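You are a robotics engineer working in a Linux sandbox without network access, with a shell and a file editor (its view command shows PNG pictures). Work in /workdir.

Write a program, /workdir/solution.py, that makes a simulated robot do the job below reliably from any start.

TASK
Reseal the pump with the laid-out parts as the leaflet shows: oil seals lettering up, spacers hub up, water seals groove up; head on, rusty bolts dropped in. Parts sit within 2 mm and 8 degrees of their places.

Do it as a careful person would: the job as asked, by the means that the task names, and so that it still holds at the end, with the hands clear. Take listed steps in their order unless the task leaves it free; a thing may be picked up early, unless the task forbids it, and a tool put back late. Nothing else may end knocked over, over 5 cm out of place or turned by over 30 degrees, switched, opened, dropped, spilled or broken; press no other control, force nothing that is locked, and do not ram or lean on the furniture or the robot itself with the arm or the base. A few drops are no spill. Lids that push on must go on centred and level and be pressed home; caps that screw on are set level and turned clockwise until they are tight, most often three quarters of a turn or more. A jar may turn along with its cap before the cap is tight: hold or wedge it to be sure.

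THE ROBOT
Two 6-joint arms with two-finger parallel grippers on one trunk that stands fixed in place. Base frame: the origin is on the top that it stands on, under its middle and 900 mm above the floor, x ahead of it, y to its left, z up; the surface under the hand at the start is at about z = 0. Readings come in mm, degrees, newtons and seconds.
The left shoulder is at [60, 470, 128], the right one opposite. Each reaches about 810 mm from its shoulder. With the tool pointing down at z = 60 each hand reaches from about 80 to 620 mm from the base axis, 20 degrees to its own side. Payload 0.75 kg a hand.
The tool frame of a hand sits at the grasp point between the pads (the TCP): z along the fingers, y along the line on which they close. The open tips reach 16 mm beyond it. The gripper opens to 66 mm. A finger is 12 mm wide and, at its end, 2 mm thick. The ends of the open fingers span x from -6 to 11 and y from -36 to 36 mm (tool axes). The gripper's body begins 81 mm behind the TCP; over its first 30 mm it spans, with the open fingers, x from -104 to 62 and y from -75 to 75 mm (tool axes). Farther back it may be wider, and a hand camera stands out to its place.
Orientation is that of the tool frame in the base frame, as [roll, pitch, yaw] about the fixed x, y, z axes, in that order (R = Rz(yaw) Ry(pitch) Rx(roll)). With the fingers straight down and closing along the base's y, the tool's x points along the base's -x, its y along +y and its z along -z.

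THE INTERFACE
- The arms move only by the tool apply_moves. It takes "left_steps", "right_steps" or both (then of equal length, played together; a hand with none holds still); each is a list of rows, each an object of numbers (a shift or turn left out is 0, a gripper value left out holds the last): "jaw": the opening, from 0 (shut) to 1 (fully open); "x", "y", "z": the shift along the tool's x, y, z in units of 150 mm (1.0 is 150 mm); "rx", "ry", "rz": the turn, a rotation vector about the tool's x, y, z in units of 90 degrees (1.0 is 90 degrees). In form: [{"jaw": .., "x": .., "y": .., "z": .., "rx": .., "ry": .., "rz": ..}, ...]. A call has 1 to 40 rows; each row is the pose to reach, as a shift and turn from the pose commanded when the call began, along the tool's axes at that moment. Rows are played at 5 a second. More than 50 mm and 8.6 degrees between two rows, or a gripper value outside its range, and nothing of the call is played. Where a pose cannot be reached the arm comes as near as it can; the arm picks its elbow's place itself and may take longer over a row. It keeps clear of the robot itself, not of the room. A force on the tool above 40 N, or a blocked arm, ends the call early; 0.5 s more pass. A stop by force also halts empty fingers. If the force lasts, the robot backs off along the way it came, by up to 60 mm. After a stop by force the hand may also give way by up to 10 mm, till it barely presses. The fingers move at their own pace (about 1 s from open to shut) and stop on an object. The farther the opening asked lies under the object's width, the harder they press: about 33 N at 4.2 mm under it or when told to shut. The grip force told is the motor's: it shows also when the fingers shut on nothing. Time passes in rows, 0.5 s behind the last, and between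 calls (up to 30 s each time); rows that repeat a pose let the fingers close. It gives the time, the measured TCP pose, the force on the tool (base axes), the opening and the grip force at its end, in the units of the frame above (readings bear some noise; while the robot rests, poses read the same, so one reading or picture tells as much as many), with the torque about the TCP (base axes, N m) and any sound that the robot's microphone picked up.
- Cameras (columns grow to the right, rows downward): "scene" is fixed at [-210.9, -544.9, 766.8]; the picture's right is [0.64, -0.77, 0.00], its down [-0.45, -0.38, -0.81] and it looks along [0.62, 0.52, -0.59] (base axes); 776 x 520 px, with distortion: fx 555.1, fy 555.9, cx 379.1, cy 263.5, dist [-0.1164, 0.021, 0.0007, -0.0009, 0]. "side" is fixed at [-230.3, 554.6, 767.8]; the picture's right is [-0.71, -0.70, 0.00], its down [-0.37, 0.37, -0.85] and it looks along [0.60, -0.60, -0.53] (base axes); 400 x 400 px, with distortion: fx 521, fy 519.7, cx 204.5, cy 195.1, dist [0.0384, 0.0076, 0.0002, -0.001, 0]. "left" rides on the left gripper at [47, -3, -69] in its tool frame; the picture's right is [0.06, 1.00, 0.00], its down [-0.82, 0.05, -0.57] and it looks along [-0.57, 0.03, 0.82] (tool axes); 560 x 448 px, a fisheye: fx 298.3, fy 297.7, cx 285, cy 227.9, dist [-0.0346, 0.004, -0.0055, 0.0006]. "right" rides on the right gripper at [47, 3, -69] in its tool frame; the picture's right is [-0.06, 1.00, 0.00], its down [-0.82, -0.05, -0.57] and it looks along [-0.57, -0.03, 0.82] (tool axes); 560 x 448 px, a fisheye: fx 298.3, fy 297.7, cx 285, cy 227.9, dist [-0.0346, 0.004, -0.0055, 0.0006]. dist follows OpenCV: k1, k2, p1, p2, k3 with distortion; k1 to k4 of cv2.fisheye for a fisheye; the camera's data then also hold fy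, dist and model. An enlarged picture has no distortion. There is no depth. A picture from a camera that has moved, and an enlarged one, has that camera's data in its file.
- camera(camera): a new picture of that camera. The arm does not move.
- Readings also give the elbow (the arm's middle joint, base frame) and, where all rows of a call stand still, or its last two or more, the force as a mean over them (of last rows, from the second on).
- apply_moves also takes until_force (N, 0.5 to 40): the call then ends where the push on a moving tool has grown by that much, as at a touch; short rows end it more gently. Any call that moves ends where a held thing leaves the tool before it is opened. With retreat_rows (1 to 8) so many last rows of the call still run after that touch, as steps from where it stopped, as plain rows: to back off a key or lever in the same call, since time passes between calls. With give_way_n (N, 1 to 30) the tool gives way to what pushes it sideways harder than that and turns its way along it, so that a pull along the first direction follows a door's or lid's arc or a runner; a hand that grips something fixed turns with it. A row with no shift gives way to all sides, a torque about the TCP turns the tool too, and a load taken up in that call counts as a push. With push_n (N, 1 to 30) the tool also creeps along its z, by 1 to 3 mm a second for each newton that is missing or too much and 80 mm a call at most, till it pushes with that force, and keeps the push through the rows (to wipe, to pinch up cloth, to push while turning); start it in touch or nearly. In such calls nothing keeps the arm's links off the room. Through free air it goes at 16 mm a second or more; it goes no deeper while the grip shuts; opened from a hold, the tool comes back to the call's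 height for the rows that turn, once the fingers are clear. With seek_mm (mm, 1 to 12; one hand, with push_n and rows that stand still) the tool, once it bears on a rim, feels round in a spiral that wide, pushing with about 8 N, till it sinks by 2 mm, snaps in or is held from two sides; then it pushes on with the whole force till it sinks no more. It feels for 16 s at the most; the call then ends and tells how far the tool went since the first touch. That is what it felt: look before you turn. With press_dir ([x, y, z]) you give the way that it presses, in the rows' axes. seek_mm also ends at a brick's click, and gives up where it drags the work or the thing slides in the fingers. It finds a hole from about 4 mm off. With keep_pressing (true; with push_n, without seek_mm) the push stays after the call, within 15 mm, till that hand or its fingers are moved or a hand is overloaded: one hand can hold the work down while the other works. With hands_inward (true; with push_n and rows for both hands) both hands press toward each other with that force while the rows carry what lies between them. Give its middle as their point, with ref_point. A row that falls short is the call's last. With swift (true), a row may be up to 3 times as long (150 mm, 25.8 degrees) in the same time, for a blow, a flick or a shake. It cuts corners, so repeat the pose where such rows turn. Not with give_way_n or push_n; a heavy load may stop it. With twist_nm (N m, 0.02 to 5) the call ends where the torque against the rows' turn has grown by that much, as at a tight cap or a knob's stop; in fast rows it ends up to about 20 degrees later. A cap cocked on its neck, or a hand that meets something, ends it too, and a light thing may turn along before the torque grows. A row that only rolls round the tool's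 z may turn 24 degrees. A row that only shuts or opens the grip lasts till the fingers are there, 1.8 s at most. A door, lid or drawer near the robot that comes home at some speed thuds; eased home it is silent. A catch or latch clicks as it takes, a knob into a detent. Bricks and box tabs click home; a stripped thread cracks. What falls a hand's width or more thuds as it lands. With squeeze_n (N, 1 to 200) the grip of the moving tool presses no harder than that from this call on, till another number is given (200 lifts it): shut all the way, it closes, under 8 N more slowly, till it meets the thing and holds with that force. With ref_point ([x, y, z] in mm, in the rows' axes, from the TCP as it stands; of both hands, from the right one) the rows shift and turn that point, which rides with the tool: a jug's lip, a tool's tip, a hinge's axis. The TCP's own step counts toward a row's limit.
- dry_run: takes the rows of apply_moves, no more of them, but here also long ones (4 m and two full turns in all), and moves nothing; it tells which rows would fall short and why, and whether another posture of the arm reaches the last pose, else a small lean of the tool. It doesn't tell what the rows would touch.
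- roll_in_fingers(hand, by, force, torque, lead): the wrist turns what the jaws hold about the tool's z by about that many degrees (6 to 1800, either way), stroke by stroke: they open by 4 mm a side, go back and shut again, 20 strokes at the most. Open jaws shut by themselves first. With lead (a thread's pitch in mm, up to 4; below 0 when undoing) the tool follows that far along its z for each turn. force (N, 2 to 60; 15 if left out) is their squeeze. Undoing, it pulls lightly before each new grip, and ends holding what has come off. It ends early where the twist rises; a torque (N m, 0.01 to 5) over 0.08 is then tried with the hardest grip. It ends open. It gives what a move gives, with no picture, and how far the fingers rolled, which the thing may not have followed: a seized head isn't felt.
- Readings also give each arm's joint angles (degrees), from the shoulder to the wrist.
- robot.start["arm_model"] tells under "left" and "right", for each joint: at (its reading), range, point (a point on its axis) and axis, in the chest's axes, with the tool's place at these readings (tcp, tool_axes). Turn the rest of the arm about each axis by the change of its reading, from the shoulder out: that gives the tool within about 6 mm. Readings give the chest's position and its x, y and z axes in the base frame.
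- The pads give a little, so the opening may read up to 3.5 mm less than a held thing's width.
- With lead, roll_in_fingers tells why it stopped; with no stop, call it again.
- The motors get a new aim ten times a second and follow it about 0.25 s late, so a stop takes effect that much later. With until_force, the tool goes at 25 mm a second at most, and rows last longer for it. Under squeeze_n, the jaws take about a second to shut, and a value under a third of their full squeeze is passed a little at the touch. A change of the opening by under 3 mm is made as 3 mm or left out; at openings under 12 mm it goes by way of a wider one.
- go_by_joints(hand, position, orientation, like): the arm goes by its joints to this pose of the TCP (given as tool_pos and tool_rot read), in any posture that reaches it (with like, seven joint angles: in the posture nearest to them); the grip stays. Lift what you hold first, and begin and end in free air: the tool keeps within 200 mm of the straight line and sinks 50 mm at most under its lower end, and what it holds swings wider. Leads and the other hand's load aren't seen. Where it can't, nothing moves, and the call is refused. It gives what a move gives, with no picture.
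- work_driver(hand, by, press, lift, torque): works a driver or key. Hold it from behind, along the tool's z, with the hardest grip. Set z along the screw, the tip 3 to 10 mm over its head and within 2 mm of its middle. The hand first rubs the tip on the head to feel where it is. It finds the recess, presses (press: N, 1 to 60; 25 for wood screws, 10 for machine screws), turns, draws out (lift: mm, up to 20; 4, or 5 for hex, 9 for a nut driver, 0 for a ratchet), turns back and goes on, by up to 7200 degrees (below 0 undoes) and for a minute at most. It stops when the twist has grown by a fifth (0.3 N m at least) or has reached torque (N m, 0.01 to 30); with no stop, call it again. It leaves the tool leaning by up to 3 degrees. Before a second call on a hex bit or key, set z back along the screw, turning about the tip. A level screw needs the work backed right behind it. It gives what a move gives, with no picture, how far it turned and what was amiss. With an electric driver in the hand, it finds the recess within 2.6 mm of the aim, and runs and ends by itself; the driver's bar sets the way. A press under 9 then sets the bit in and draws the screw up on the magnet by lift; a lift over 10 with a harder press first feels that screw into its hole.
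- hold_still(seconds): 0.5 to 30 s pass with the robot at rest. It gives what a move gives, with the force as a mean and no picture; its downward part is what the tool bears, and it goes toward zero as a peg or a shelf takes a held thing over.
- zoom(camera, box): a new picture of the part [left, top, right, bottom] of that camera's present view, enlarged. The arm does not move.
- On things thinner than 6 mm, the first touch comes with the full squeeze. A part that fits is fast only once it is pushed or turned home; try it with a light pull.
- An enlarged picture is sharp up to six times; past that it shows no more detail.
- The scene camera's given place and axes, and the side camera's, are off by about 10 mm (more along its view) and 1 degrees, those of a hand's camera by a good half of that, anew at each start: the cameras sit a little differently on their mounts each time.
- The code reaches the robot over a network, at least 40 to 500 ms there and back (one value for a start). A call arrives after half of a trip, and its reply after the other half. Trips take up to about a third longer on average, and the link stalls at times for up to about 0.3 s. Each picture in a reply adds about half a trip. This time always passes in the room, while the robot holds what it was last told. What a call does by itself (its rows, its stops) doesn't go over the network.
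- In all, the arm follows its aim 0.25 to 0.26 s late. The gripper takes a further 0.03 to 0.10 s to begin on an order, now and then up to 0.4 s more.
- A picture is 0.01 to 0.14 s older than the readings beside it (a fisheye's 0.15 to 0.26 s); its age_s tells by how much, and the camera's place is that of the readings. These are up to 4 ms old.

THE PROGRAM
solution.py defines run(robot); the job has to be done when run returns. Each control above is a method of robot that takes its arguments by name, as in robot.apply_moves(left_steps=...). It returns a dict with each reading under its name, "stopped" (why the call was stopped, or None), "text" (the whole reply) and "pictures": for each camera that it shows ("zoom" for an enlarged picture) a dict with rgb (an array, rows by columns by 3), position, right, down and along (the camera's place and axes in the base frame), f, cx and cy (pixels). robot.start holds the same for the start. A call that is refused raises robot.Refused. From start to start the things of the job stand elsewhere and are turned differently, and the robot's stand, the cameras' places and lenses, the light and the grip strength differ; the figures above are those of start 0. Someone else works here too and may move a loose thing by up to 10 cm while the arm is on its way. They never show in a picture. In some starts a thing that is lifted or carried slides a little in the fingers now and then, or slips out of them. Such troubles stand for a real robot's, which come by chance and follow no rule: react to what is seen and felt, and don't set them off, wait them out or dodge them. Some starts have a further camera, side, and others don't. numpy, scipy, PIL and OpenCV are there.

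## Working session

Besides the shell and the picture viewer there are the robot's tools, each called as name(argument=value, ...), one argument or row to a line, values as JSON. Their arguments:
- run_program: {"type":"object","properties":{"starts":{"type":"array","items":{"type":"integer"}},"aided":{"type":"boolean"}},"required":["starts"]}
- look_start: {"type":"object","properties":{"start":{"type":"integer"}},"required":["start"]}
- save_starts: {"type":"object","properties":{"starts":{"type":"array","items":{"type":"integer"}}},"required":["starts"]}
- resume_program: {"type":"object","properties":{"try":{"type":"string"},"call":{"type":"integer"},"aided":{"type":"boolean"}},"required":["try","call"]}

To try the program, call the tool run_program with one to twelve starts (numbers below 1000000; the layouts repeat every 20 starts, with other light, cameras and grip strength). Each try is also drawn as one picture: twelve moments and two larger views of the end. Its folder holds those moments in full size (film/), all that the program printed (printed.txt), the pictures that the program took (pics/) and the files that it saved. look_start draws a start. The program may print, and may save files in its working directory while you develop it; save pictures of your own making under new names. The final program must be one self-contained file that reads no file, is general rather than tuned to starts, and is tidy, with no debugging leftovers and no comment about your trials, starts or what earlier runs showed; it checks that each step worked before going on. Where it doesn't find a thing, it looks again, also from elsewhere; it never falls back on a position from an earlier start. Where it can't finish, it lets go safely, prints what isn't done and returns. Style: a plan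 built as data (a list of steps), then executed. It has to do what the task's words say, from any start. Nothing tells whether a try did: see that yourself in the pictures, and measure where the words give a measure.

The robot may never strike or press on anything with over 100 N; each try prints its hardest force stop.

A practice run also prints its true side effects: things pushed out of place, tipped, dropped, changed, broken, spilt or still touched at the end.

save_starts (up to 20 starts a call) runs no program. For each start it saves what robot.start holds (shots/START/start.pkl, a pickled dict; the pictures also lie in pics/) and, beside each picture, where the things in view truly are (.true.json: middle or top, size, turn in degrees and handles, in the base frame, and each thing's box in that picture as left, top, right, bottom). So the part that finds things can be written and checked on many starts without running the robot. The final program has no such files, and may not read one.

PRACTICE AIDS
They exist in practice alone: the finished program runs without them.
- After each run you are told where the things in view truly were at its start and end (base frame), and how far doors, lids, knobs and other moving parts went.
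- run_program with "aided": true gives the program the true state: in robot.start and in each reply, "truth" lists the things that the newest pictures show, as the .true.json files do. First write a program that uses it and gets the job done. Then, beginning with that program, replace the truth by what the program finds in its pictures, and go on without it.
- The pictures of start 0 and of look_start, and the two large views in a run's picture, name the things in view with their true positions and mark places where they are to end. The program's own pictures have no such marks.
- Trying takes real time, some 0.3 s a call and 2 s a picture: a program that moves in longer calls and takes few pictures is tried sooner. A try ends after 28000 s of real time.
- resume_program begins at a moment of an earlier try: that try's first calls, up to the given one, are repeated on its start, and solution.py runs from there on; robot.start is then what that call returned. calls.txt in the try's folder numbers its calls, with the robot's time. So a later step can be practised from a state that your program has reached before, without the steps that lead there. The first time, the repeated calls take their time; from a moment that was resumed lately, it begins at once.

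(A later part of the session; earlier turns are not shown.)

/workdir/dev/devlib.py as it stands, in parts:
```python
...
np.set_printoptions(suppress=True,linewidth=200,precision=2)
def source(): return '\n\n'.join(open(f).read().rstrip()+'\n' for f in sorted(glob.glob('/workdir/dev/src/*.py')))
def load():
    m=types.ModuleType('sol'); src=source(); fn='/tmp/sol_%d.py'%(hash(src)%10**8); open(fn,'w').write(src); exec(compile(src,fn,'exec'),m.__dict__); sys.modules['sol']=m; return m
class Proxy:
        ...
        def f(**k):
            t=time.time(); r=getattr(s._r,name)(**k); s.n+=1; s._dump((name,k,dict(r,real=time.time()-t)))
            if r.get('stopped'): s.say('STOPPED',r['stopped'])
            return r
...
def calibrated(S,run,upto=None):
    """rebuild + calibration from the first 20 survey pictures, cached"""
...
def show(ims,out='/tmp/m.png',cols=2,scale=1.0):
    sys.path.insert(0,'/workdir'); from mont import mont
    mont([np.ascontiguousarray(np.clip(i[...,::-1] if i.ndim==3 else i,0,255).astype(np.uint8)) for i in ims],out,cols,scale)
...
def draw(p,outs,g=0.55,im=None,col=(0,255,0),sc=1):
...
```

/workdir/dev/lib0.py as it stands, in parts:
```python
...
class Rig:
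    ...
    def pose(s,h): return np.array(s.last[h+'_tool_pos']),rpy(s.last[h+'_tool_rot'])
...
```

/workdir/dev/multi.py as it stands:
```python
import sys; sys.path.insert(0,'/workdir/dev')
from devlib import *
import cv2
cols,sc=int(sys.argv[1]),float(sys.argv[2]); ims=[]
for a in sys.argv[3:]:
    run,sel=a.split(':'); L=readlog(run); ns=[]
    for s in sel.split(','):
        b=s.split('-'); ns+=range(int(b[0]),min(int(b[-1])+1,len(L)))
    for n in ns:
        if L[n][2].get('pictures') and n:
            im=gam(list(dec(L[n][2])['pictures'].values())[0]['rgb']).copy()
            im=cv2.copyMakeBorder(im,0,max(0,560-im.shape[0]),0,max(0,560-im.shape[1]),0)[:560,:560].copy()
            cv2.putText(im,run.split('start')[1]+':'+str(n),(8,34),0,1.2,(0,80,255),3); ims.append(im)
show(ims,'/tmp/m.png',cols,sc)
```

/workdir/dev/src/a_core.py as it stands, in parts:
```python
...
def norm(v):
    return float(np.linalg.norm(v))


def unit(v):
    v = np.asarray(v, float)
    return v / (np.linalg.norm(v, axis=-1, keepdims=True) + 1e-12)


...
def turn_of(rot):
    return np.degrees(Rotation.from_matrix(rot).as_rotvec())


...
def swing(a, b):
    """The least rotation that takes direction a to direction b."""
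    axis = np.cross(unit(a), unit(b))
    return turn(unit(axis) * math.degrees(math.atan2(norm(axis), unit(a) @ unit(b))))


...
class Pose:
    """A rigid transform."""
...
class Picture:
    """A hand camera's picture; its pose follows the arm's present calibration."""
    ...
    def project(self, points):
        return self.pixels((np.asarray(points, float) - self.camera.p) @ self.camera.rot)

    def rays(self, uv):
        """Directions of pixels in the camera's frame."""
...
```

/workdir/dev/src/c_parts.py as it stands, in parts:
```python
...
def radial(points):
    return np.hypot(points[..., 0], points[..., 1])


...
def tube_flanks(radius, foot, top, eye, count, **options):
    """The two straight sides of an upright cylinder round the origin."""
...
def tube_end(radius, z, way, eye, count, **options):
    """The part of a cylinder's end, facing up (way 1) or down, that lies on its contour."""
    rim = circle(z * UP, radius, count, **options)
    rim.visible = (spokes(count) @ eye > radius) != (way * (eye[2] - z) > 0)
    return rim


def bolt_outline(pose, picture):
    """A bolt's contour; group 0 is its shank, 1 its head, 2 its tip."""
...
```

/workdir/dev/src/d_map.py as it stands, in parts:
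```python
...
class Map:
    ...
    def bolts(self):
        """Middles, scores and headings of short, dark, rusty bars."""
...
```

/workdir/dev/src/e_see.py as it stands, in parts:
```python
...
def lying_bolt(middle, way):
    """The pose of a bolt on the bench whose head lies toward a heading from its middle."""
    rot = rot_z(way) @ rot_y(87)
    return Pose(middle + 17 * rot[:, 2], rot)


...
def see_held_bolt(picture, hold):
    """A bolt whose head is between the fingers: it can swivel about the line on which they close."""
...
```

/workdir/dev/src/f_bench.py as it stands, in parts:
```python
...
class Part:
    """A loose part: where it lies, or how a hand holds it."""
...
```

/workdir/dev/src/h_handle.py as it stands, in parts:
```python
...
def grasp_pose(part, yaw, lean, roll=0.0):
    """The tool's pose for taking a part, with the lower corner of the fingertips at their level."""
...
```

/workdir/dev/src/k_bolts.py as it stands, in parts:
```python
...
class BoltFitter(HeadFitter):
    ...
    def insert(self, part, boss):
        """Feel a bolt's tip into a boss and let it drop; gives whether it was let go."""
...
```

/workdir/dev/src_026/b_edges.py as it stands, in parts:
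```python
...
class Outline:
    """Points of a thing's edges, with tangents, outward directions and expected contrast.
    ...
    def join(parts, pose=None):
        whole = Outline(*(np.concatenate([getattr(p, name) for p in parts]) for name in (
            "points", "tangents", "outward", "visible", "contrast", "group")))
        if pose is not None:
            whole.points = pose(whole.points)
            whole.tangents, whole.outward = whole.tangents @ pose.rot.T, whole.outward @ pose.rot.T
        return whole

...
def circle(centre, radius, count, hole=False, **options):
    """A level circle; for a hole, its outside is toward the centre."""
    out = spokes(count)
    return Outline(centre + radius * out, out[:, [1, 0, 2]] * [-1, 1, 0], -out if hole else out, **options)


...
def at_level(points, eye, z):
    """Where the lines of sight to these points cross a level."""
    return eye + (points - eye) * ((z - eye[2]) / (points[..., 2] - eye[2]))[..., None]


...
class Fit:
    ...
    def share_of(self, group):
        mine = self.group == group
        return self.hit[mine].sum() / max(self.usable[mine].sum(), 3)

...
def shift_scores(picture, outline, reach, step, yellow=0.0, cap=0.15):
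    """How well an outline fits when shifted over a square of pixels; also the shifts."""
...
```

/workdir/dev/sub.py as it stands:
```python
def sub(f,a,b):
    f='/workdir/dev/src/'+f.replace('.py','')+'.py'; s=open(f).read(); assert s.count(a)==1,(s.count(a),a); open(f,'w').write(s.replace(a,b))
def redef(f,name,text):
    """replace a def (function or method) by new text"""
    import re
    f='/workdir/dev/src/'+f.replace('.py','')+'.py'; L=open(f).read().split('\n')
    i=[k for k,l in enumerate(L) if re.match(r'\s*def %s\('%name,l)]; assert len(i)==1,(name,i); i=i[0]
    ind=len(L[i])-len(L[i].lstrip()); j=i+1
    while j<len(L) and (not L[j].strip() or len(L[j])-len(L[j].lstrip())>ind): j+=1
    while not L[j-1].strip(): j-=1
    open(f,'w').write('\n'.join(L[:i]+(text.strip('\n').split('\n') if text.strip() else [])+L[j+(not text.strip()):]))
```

View /tmp/m.png

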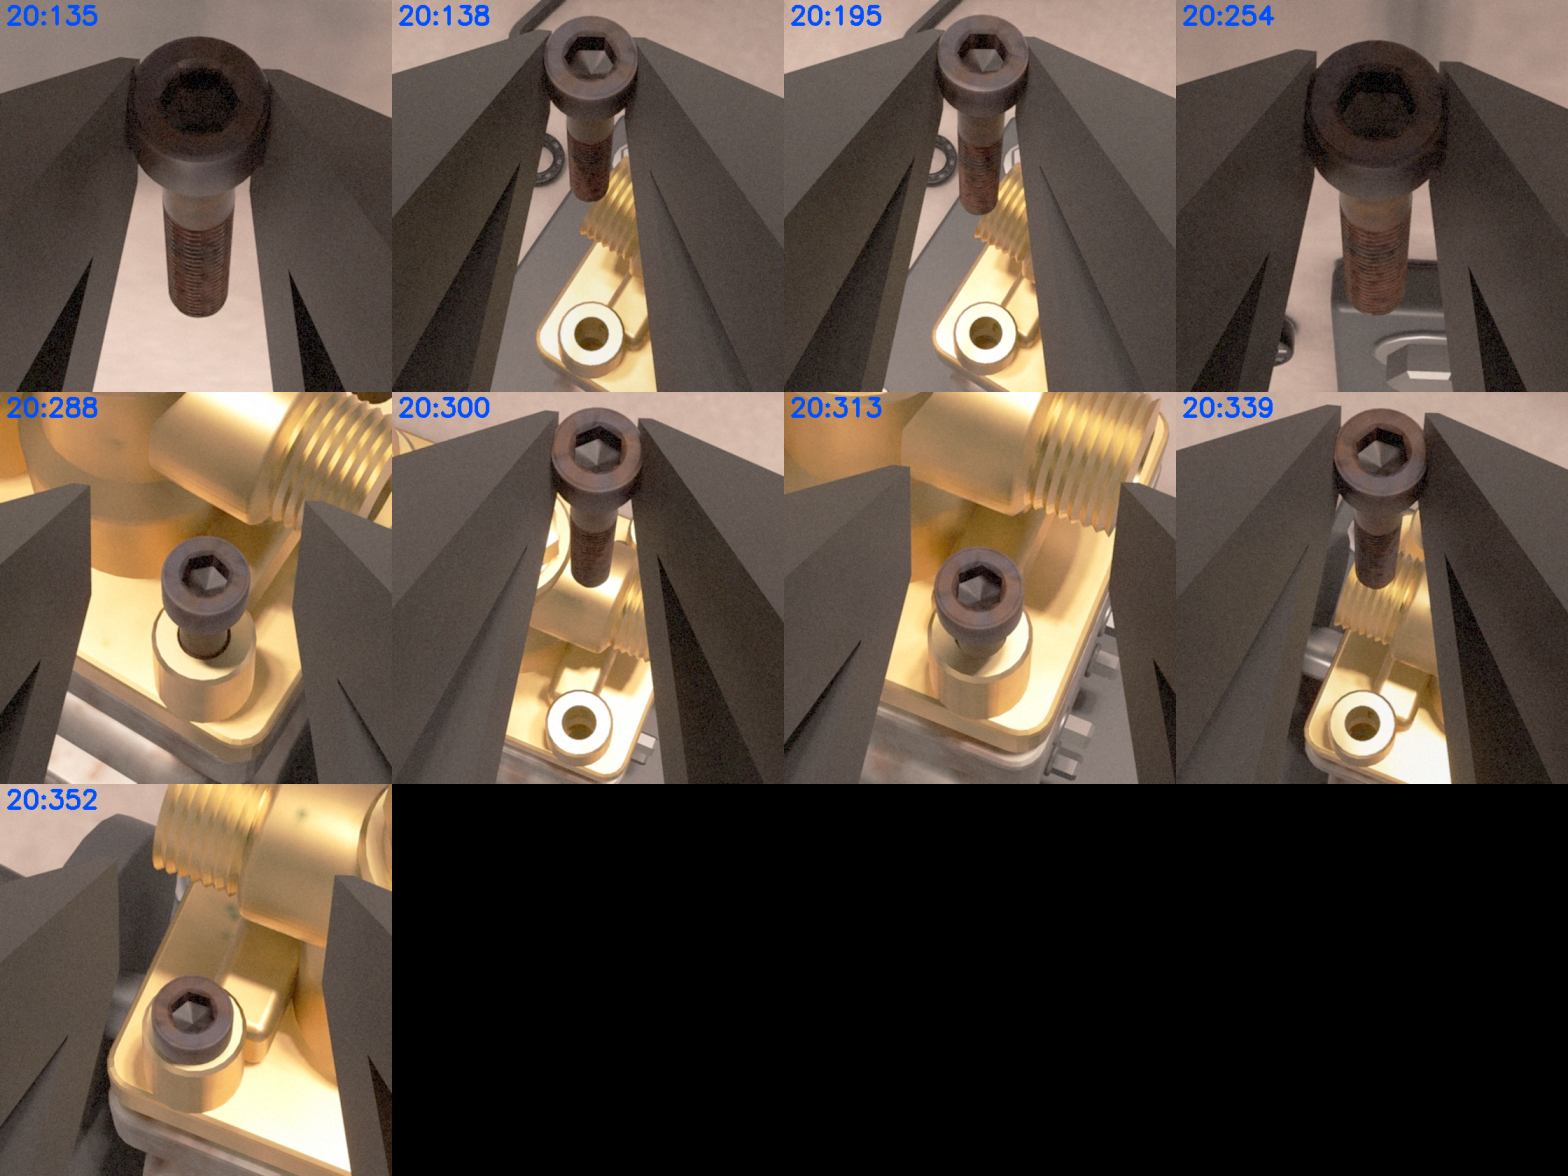

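```bash
cd /workdir; for s in 22 23 24 25 26; do echo == $s; sed -n '/STEP bolt 0/,$p' runs/027_start$s/out.txt | grep -E " tip|deep|RESULT" | cut -c1-60 | awk '{printf "%s | ", $0} END {print ""}' | sed 's/  */ /g' | cut -c1-900; done; python dev/multi.py 6 0.47 027_start20:147,152,155,182,191,284,309,348 027_start33:151,162,309,342,378,407
```

```text
== 22
[653] tip [0. 0. 0.] [ 1.04 -0.14 -2.23] | [662] tip [0. 0. 0.] [ 1.48 -1.04 -2.29] | [671] tip [0.9 0. 0. ] [ 2.22 -1.07 -2.09] | [680] tip [0.28 0.86 0. ] [ 1.19 0.49 -2.31] | [685] tip [-0.73 0.53 0. ] [ 0.04 0.5 -2.41] | [694] tip [-0.73 -0.53 0. ] [ 0.14 -1.35 -2.45] | [703] tip [ 0.28 -0.86 0. ] [ 1.66 -1.23 -2.37] | [715] tip [0. 0. 0.] [ 1.18 -0.4 -2.5 ] | [723] tip [0. 0. 0.] [ 0.42 -0.11 -2.73] | [728] tip [0.9 0. 0. ] [ 1.21 0.28 -2.51] | [732] tip [0.28 0.86 0. ] [ 0.87 0.68 -2.17] | [736] tip [-0.73 0.53 0. ] [ 0.17 0.46 -2.39] | [743] tip [-0.73 -0.53 0. ] [ 0.07 -1.6 -2.3 ] | [747] tip [ 0.28 -0.86 0. ] [ 0.82 -1.25 -2.49] | [826] tip [0. 0. 0.] [-0.35 -0.5 -3.44] | [828] deep [ 4.3 -1.07 -4.31] | [831] RESULT bolt [-0.52 0.44 2.12] 0.47 | 
== 23
[469] tip [0. 0. 0.] [ 1.01 0.51 -3.11] | [475] tip [0. 0. 0.] [ 0.57 -0.78 -3.09] | [478] tip [0.9 0. 0. ] [ 1.15 -0.57 -3.22] | [483] tip [0.28 0.86 0. ] [ 0.56 0.34 -2.94] | [492] tip [-0.73 0.53 0. ] [-0.26 -0.34 -2.85] | [500] tip [-0.73 -0.53 0. ] [-0.22 -1.31 -2.91] | [506] tip [ 0.28 -0.86 0. ] [ 0.65 -1. -3.05] | [519] tip [0. 0. 0.] [ 0.62 0.28 -2.85] | [528] tip [0. 0. 0.] [ 0.59 -0.12 -3.14] | [531] tip [0.9 0. 0. ] [ 1.56 -0.3 -3.21] | [537] tip [0.28 0.86 0. ] [ 0.61 0.48 -2.99] | [546] tip [-0.73 0.53 0. ] [-0.3 0.48 -3.06] | [555] tip [-0.73 -0.53 0. ] [ 0.62 -1.6 -3.1 ] | [560] tip [ 0.28 -0.86 0. ] [ 0.4 -0.76 -2.84] | [568] tip [0. 0. 0.]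 [-0.01 0.07 -5.71] | [570] deep [ -0.64 0.25 -12.32] | [573] RESULT bolt [-0.31 0.35 11.16] 0.55 | [587] tip [0. 0. 0.] [-0.11 0.36 -3.54] | [589] deep [-0.2 0.27 -3.33] | [592] RESULT bolt [0.04 0.81 8.42] 0.23 | [622] tip [0. 0. 0.]
== 24
[448] tip [0. 0. 0.] [ 1.21 -0.14 -5.07] | [450] deep [ 0.85 0.43 -11.01] | [453] RESULT bolt [ 1.04 -0.96 13.96] 0.30 | [557] tip [0. 0. 0.] [ 2.45 -0.74 3.11] | [566] tip [0. 0. 0.] [ 2.38 -2.56 2.97] | [575] tip [0.9 0. 0. ] [ 6.37 -0.06 1.88] | [584] tip [0.28 0.86 0. ] [3.62 0.37 1.47] | [588] tip [-0.73 0.53 0. ] [-1.37 0.88 -4.78] | [590] deep [ -1.46 0.05 -10.63] | [593] RESULT bolt [-0.66 -0.4 1.3 ] 0.63 | [629] tip [0. 0. 0.] [-0.07 -0.55 -4.88] | [631] deep [ 0.17 -0.11 -10.02] | [634] RESULT bolt [-0.33 -0.99 7.15] 0.40 | [669] tip [0. 0. 0.] [-0.63 0.14 -5.65] | [671] deep [ -0.68 0.21 -10.52] | [674] RESULT bolt [ 0.18 -0.38 2.36] 0.58 | 
== 25
[489] tip [0. 0. 0.] [ 0.43 0.32 -4.44] | [491] deep [ 0.49 0.81 -12.23] | [494] RESULT bolt [ 0.2 1.51 15.65] 0.79 | [508] tip [0. 0. 0.] [ 0.27 0.3 -3.11] | [512] tip [0. 0. 0.] [ 0.06 0.27 -3.1 ] | [517] tip [0.9 0. 0. ] [ 1.17 -0.16 -3.02] | [526] tip [0.28 0.86 0. ] [ 1.27 0.66 -3.16] | [531] tip [-0.73 0.53 0. ] [-0.05 0.56 -3.03] | [538] tip [-0.73 -0.53 0. ] [-0.66 -0.14 -5.04] | [540] deep [-0.49 -0.67 -9.13] | [543] RESULT bolt [-0.33 0.93 13.33] 0.76 | [585] tip [0. 0. 0.] [-0.42 -0.03 -7.11] | [587] deep [ -0.29 0.06 -10.59] | [590] RESULT bolt [0.36 0.27 5.77] 0.43 | [638] tip [0. 0. 0.] [ 1.95 -0.59 -1.19] | [647] tip [0. 0. 0.] [ 2.16 -1.23 -1.7 ] | [656] tip [0.9 0. 0. ] [ 3.8 0.65 -2.19] | [664] tip [0.28 0.86 0. ] [-0.88 0.25 -6.83] | [666] deep [ -0.71 -1.26 -10.46] | [669] RESULT bolt [-1.15 0.82 1.01] 0.63 | 
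== 26
[469] tip [0. 0. 0.] [ 0.01 0.66 -4.24] | [471] deep [ 0.08 0.46 -11.23] | [474] RESULT bolt [-0. 1.07 13.7 ] 0.73 | [501] tip [0. 0. 0.] [-1.28 -1.08 -0.64] | [505] tip [0. 0. 0.] [ 0.07 -0.94 -0.48] | [514] tip [0.9 0. 0. ] [ 0.84 -1.3 -0.6 ] | [523] tip [0.28 0.86 0. ] [ 0.08 -0.33 -0.77] | [532] tip [-0.73 0.53 0. ] [-1.43 -0.3 -0.76] | [541] tip [-0.73 -0.53 0. ] [-0.8 -0.12 -1.33] | [549] tip [ 0.28 -0.86 0. ] [ 0.48 -1.72 -1.1 ] | [578] tip [0. 0. 0.] [ 0.83 -0.34 -0.99] | [587] tip [0. 0. 0.] [-0.39 -1.62 -1.22] | [592] tip [0.9 0. 0. ] [ 0.49 -1.71 -1.55] | [601] tip [0.28 0.86 0. ] [ 0.17 0.65 -1.95] | [610] tip [-0.73 0.53 0. ] [ 0.25 1.33 -6.47] | [612] deep [ 0.03 1.53 -11.16] | [615] RESULT bolt [-0.2 0.27 1.83] 0.24 | 
```

View /tmp/m.png

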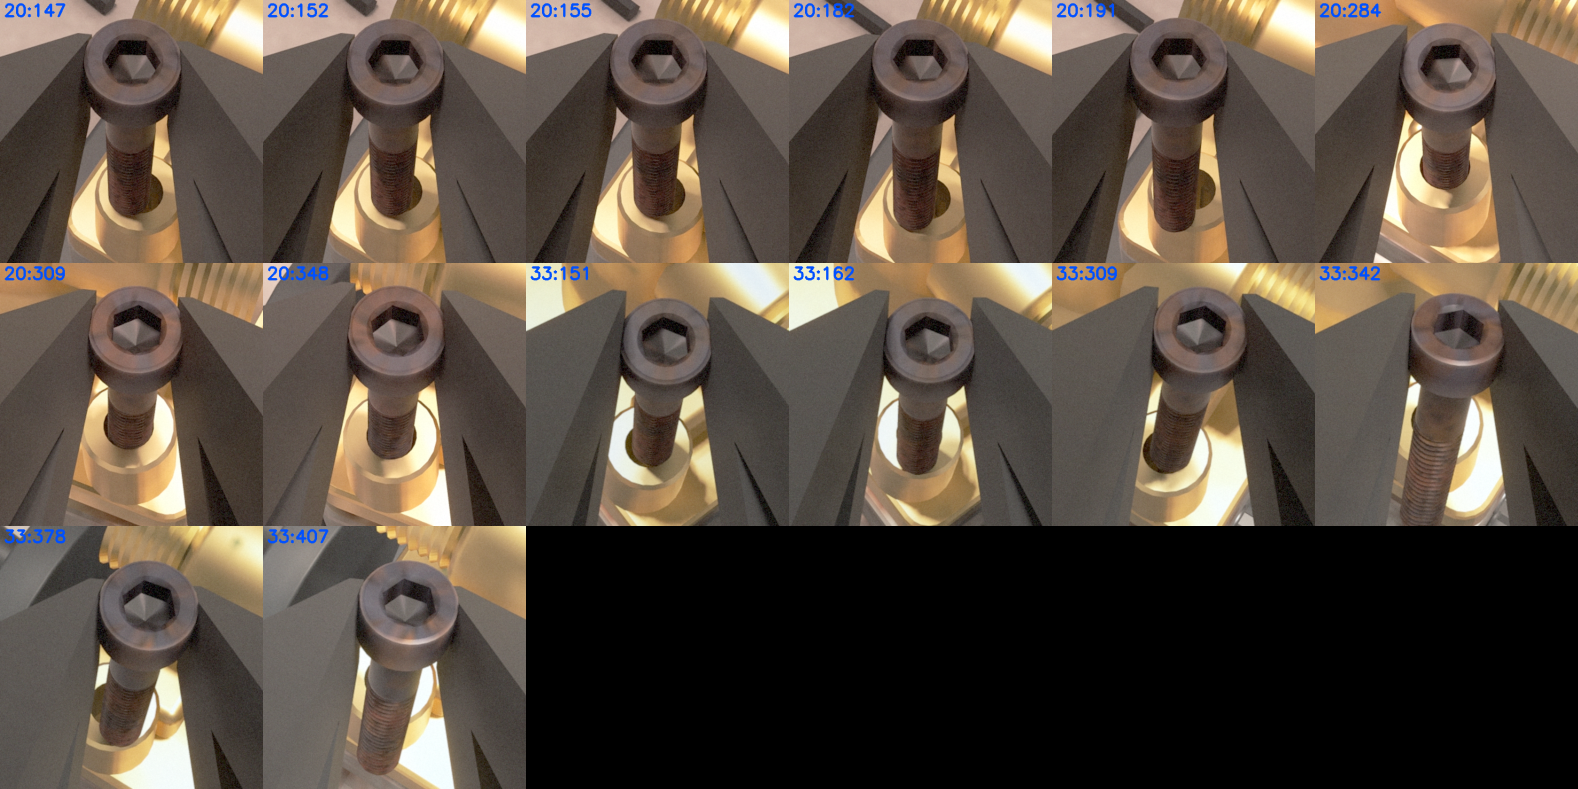

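```bash
cd /workdir; cat > dev/t_bolt.py <<'EOF'
import sys; sys.path.insert(0,'/workdir/dev')
from devlib import *
import re
S=load()
items=[]
for s in (20,33,22,23,24,25,26):
    run='027_start%d'%s; L,arms,P=calibrated(S,run); byn={p.n:p for p in P}; down=None; boss=None
    lines=open(f'runs/{run}/out.txt').read().split('\n')
    head=None
    for i,l in enumerate(lines):
        m=re.match(r'\[(\d+)\] (.*)',l)
        if not m: continue
        n,t=int(m[1]),m[2]
        if t.startswith('down'): w=t.split(']')[1].split(); down=(w[0],float(w[2]),float(w[3]))
        if t.startswith('head ['): v=re.findall(r'-?\d+\.\d*',t); head=[float(x) for x in v[:3]]+[float(v[6])]
        if t.startswith('=== STEP bolt'): idx=int(t.split()[3])
        kind=None
        if t.startswith('hold bolt'): kind='hold'; k=n
        if t.startswith('tip'): kind='tip'; k=n+1
        if t.startswith('RESULT bolt'): kind='result'; k=n
        if kind and k in byn:
            p=byn[k]; import cv2
            d=dict(s=s,n=k,kind=kind,down=down,text=t,next=lines[i+1],head=head,idx=idx,png=cv2.imencode('.png',p.rgb)[1],focal=p.focal,centre=p.centre,tool=(p.tool.p,p.tool.rot),camera=(p.camera.p,p.camera.rot),jaw=p.jaw,q=p.q)
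            items.append(d)
pickle.dump(items,open('/tmp/bolts.pkl','wb')); print(len(items),sum(d['kind']=='hold' for d in items))
EOF
python dev/t_bolt.py
cat > dev/boltlib.py <<'EOF'
import sys; sys.path.insert(0,'/workdir/dev')
from devlib import *
import cv2
S=load()
def pic(d):
    p=S.Picture.__new__(S.Picture); p.rgb=cv2.imdecode(d['png'],1); p.height,p.width=p.rgb.shape[:2]; p.focal=d['focal']; p.centre=d['centre']; p.dist=None
    p.tool=S.Pose(*d['tool']); p.camera=S.Pose(*d['camera']); p.jaw=d['jaw']; return p
def nominal(d):
    part=S.Part('bolt',S.lying_bolt(S.vec(300,100,4.1),180)); return S.grasp_pose(part,0,d['down'][1],d['down'][2]).inv()@part.pose
def label(im,t):
    im=cv2.copyMakeBorder(im,0,max(0,560-im.shape[0]),0,max(0,560-im.shape[1]),0)[:560,:560].copy()
    for i,l in enumerate(t.split('\n')): cv2.putText(im,l,(8,40+44*i),0,1.4,(255,255,0),3)
    return im
items=pickle.load(open('/tmp/bolts.pkl','rb'))
EOF
cat > /tmp/a.py <<'EOF'
from boltlib import *
import sys
ims=[]
for d in items:
    if d['kind']=='hold' and d['down'][1]<=-35 and d['down'][2]==0:
        p=pic(d); h=nominal(d); f=S.see_held_bolt(p,h); g=p.tool.inv()@f.pose
        w=S.turn_of(g.rot@h.rot.T)
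        ims.append(label(draw(p,S.bolt_outline(f.pose,p)),'%d:%d %.2f\n%.0f %.0f'%(d['s'],d['n'],f.share,w[0],w[1])))
print(len(ims)); show(ims[:60],'/tmp/m.png',10,0.34)
EOF
PYTHONPATH=dev python /tmp/a.py
```

```text
265 103Traceback (most recent call last):
  File "/tmp/a.py", line 1, in <module>
    from boltlib import *
  File "/workdir/dev/boltlib.py", line 3, in <module>
    import cv2
ModuleNotFoundError: No module named 'cv2'
```

View /tmp/m.png

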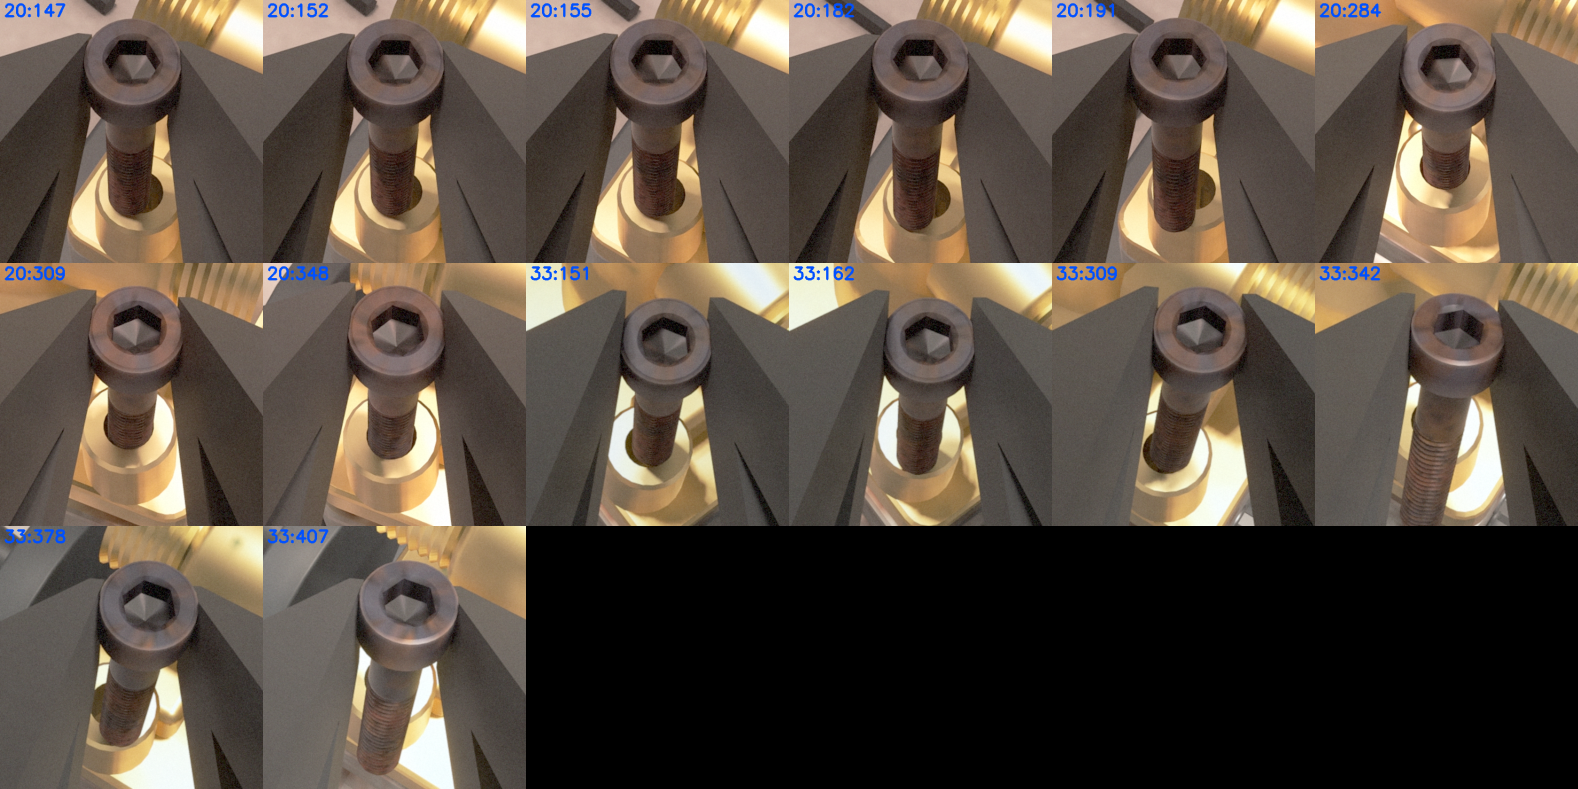

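```bash
cd /workdir; sed -i '1s#.*#import sys; sys.path.insert(0,"/workdir/dev")\nfrom boltlib import *#' /tmp/a.py; python /tmp/a.py
```

```text
86
```

View /tmp/m.png

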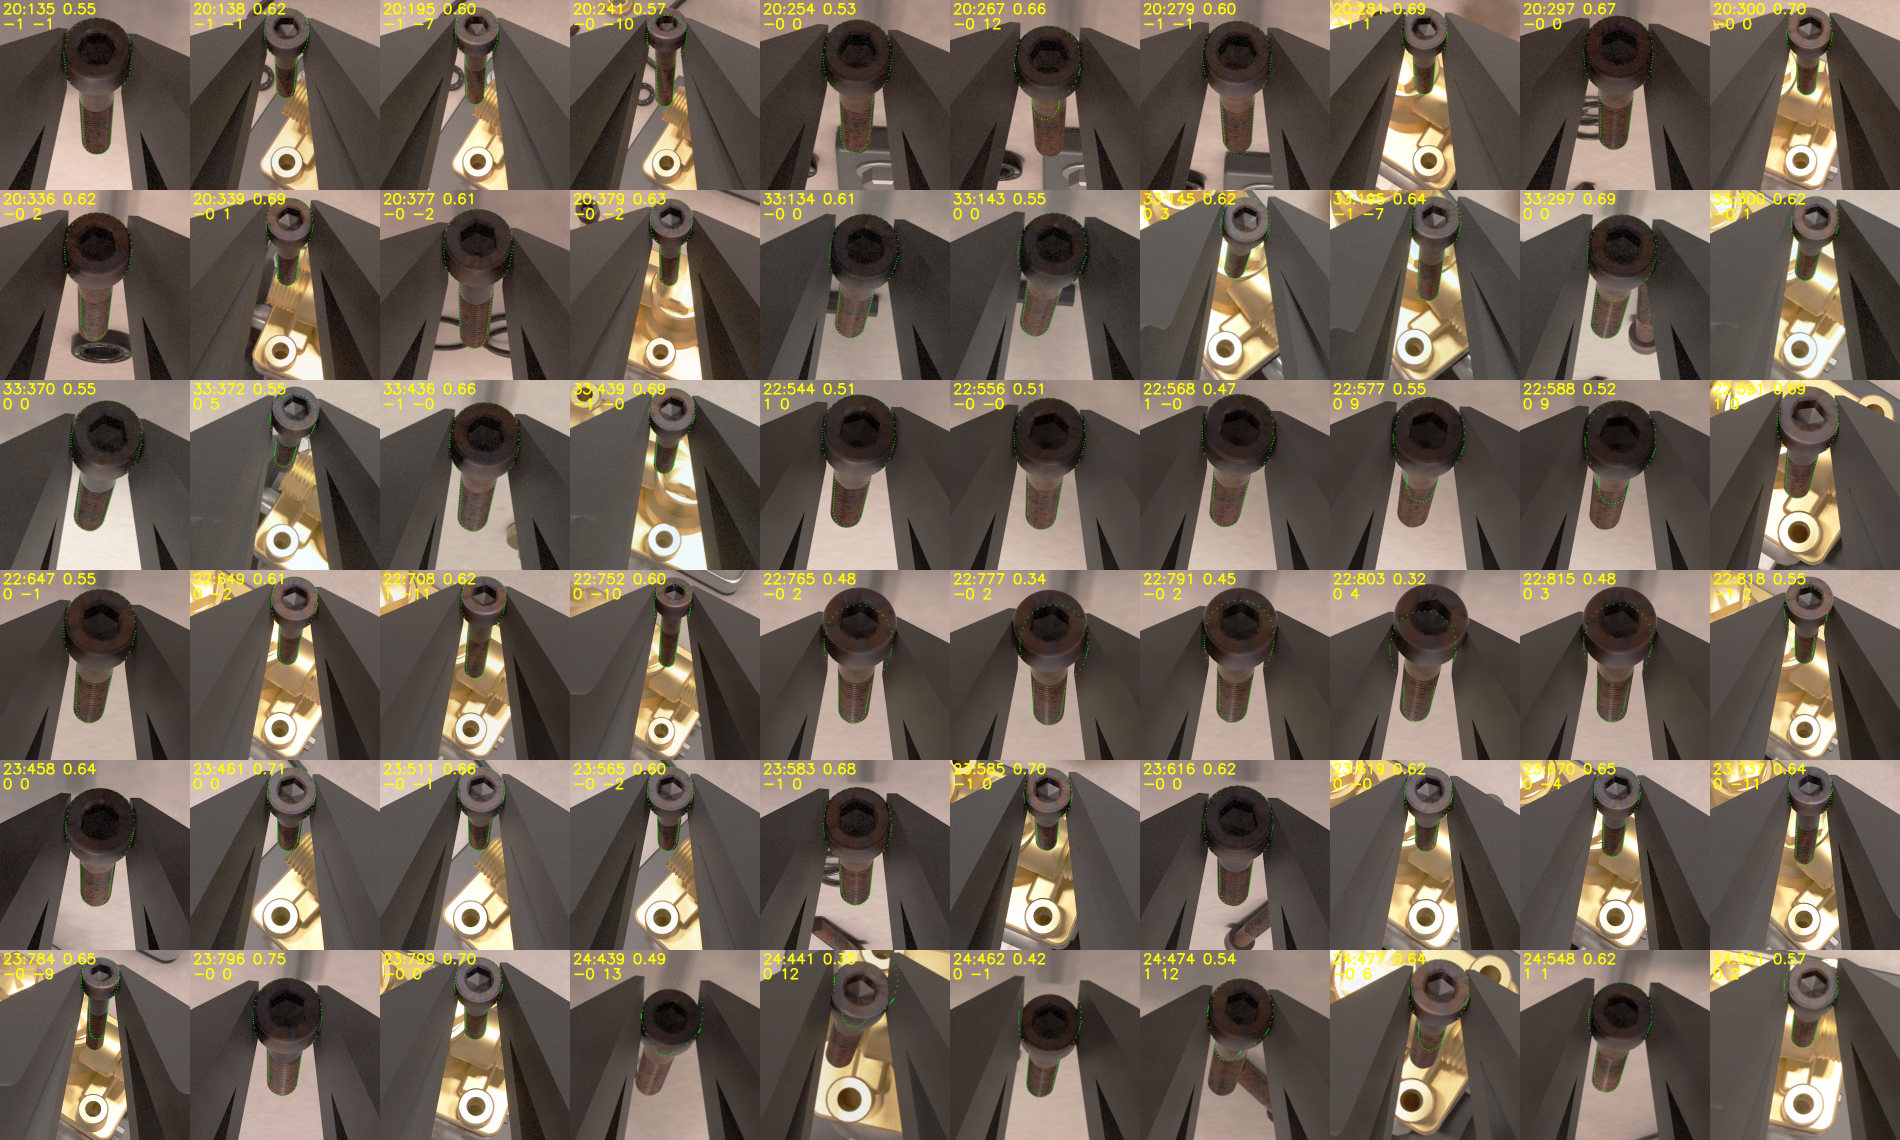

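```bash
cd /workdir; cp -r dev/src /tmp/src_027; cat > /tmp/e.py <<'EOF'
import sys; sys.path.insert(0,'/workdir/dev')
from sub import *
redef('c_parts','bolt_outline','''
def bolt_outline(pose, picture):
    """A bolt's contour; group 0 is its shank, 1 its head, 2 its tip, 3 the last of its shank."""
    eye = pose.inv()(picture.camera.p)
    shank = (tube_flanks(3.0, -14, -4, eye, 6, contrast=1) + tube_flanks(2.8, -25, -14, eye, 7, contrast=1)
             + tube_flanks(2.8, 1 - BOLT_LENGTH, -25, eye, 8, contrast=1, group=3)
             + [tube_end(2.55, 0.2 - BOLT_LENGTH, -1, eye, 36, contrast=1, group=2)])
    head = tube_flanks(5.0, -2.8, 2.5, eye, 6, contrast=1, group=1)
    ends = [tube_end(4.7, 2.95, 1, eye, 32, contrast=1, group=1), tube_end(4.95, -3, -1, eye, 32, contrast=1, group=1)]
    for part in shank:
        part.visible = part.visible & (radial(at_level(part.points, eye, -3)) > (5.5 if eye[2] > -3 else 0))
    ends[1].visible &= np.abs(ends[1].points @ np.cross(UP, unit(eye * [1, 1, 0]))) > 3.4
    return Outline.join(shank + head + ends, pose)
''')
redef('e_see','see_held_bolt','''
def see_held_bolt(picture, hold):
    """A bolt whose head is between the fingers; as it can swivel there, its two ends are sought apart."""
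    def outline(pose, picture, groups=(0, 1, 2, 3)):
        whole = Outline.join([bolt_outline(pose, picture), Outline.join([circle(3 * UP, 4.6, 32, group=1)], pose)])
        whole.contrast = whole.contrast * (whole.group != 1)
        whole.visible = whole.visible & np.isin(whole.group, groups)
        return whole

    def sight(groups, z, reach):
        point = rough(z * UP)
        scale = picture.focal[0] / norm(point - eye)
        scores, shifts = shift_scores(picture, outline(rough, picture, groups), reach * scale, 3)
        scores = scores - 0.12 * np.hypot(*np.meshgrid(shifts, shifts)) / (reach * scale)
        row, column = np.unravel_index(scores.argmax(), scores.shape)
        return picture.camera.rot @ picture.rays(picture.project(point) + [shifts[column], shifts[row]])

    rough, eye = picture.tool @ hold, picture.camera.p
    head, ray = sight([1], 0, 4) * norm(rough.p - eye), sight([2, 3], -BOLT_LENGTH, 7)
    tip = ray * (ray @ head + math.sqrt(max(BOLT_LENGTH ** 2 - norm(np.cross(ray, head)) ** 2, 0)))
    start = Pose(eye + head, swing(rough.rot[:, 2], head - tip) @ rough.rot)
    return Fit([picture], outline, start, (0.8, 0.6, 0.8, 2, 2, 2), picture.tool.rot, (7, 5, 3))
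''')
EOF
python /tmp/e.py; cat > /tmp/a.py <<'EOF'
import sys; sys.path.insert(0,"/workdir/dev")
from boltlib import *
ims=[]; R=[]
for d in items:
    if d['kind']=='hold':
        p=pic(d); h=nominal(d); f=S.see_held_bolt(p,h); g=p.tool.inv()@f.pose
        w=S.turn_of(g.rot@h.rot.T)
        R.append((d['s'],d['n'],d['down'][1],*g.p,*w,f.share,*[f.share_of(k) for k in range(4)]))
        im=draw(p,S.bolt_outline(f.pose,p)); 
        ims.append(label(im,'%d:%d %.2f\n%.0f %.0f'%(d['s'],d['n'],f.share,w[0],w[1])))
R=np.array(R); np.set_printoptions(precision=1)
print(np.percentile(R[:,9:],[0,5,25,50],axis=0).round(2).tolist())
o=np.argsort(R[:,9]+R[:,12]-0.05*np.abs(R[:,7]))[:32]
show([ims[i] for i in o],'/tmp/m.png',8,0.42)
for r in R[R[:,0]==24]: print(r)
EOF
python /tmp/a.py
```

```text
[[0.27, 0.0, 0.33, 0.0, 0.0], [0.43, 0.0, 0.4, 0.0, 0.0], [0.55, 0.38, 0.54, 0.56, 0.5], [0.63, 0.5, 0.66, 0.68, 0.5]]
[ 24.  439.  -35.    2.7   0.2  11.4   2.1   1.3   2.6   0.7   0.5   0.7   0.7   0.8]
[ 24.  441.  -35.    2.6   0.2  11.2   2.1   1.5   2.6   0.7   0.6   0.6   0.7   0.9]
[ 24.  462.  -35.    2.    0.3  10.9  -0.1   2.2  -0.1   0.7   0.9   0.6   0.7   0.6]
[ 24.  474.  -35.    5.3   0.5  12.8   1.7  -0.4   2.2   0.6   0.6   0.6   0.7   0.6]
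[ 24.  477.  -35.    5.3   0.6  12.7   1.2  -0.3   1.5   0.7   0.6   0.7   0.7   0.6]
[ 24.  534.   10.    2.8  -0.7  11.5   0.3  -1.4  -2.5   0.5   0.    0.5   0.    0. ]
[ 24.  548.  -35.    3.8   0.4  12.    0.8   1.2   1.1   0.6   0.5   0.6   0.6   0.5]
[ 24.  551.  -35.    3.3   0.4  11.9   0.3   3.3   0.3   0.6   1.    0.5   0.8   0.6]
[ 24.  605.   15.    1.2   0.4  11.    0.    1.9  -0.1   0.6   0.    0.6   0.    0. ]
[ 24.  618.  -35.    4.3   0.7  12.3   0.1   0.9   0.1   0.6   0.5   0.7   0.7   0.5]
[ 24.  621.  -35.    4.5   0.3  12.3   0.1   4.5   0.1   0.7   0.5   0.7   0.8   0.5]
[ 24.  644.    0.    3.6   0.6  10.8  -0.    1.   -0.2   0.6   0.5   0.7   0.7   0.5]
[ 24.  658.  -35.    5.8   0.6  12.5   0.1   0.6   0.1   0.6   0.3   0.7   0.7   0.4]
[ 24.  661.  -35.    5.8   0.6  12.8   0.4   4.9   0.5   0.7   0.5   0.7   0.6   0.6]
```

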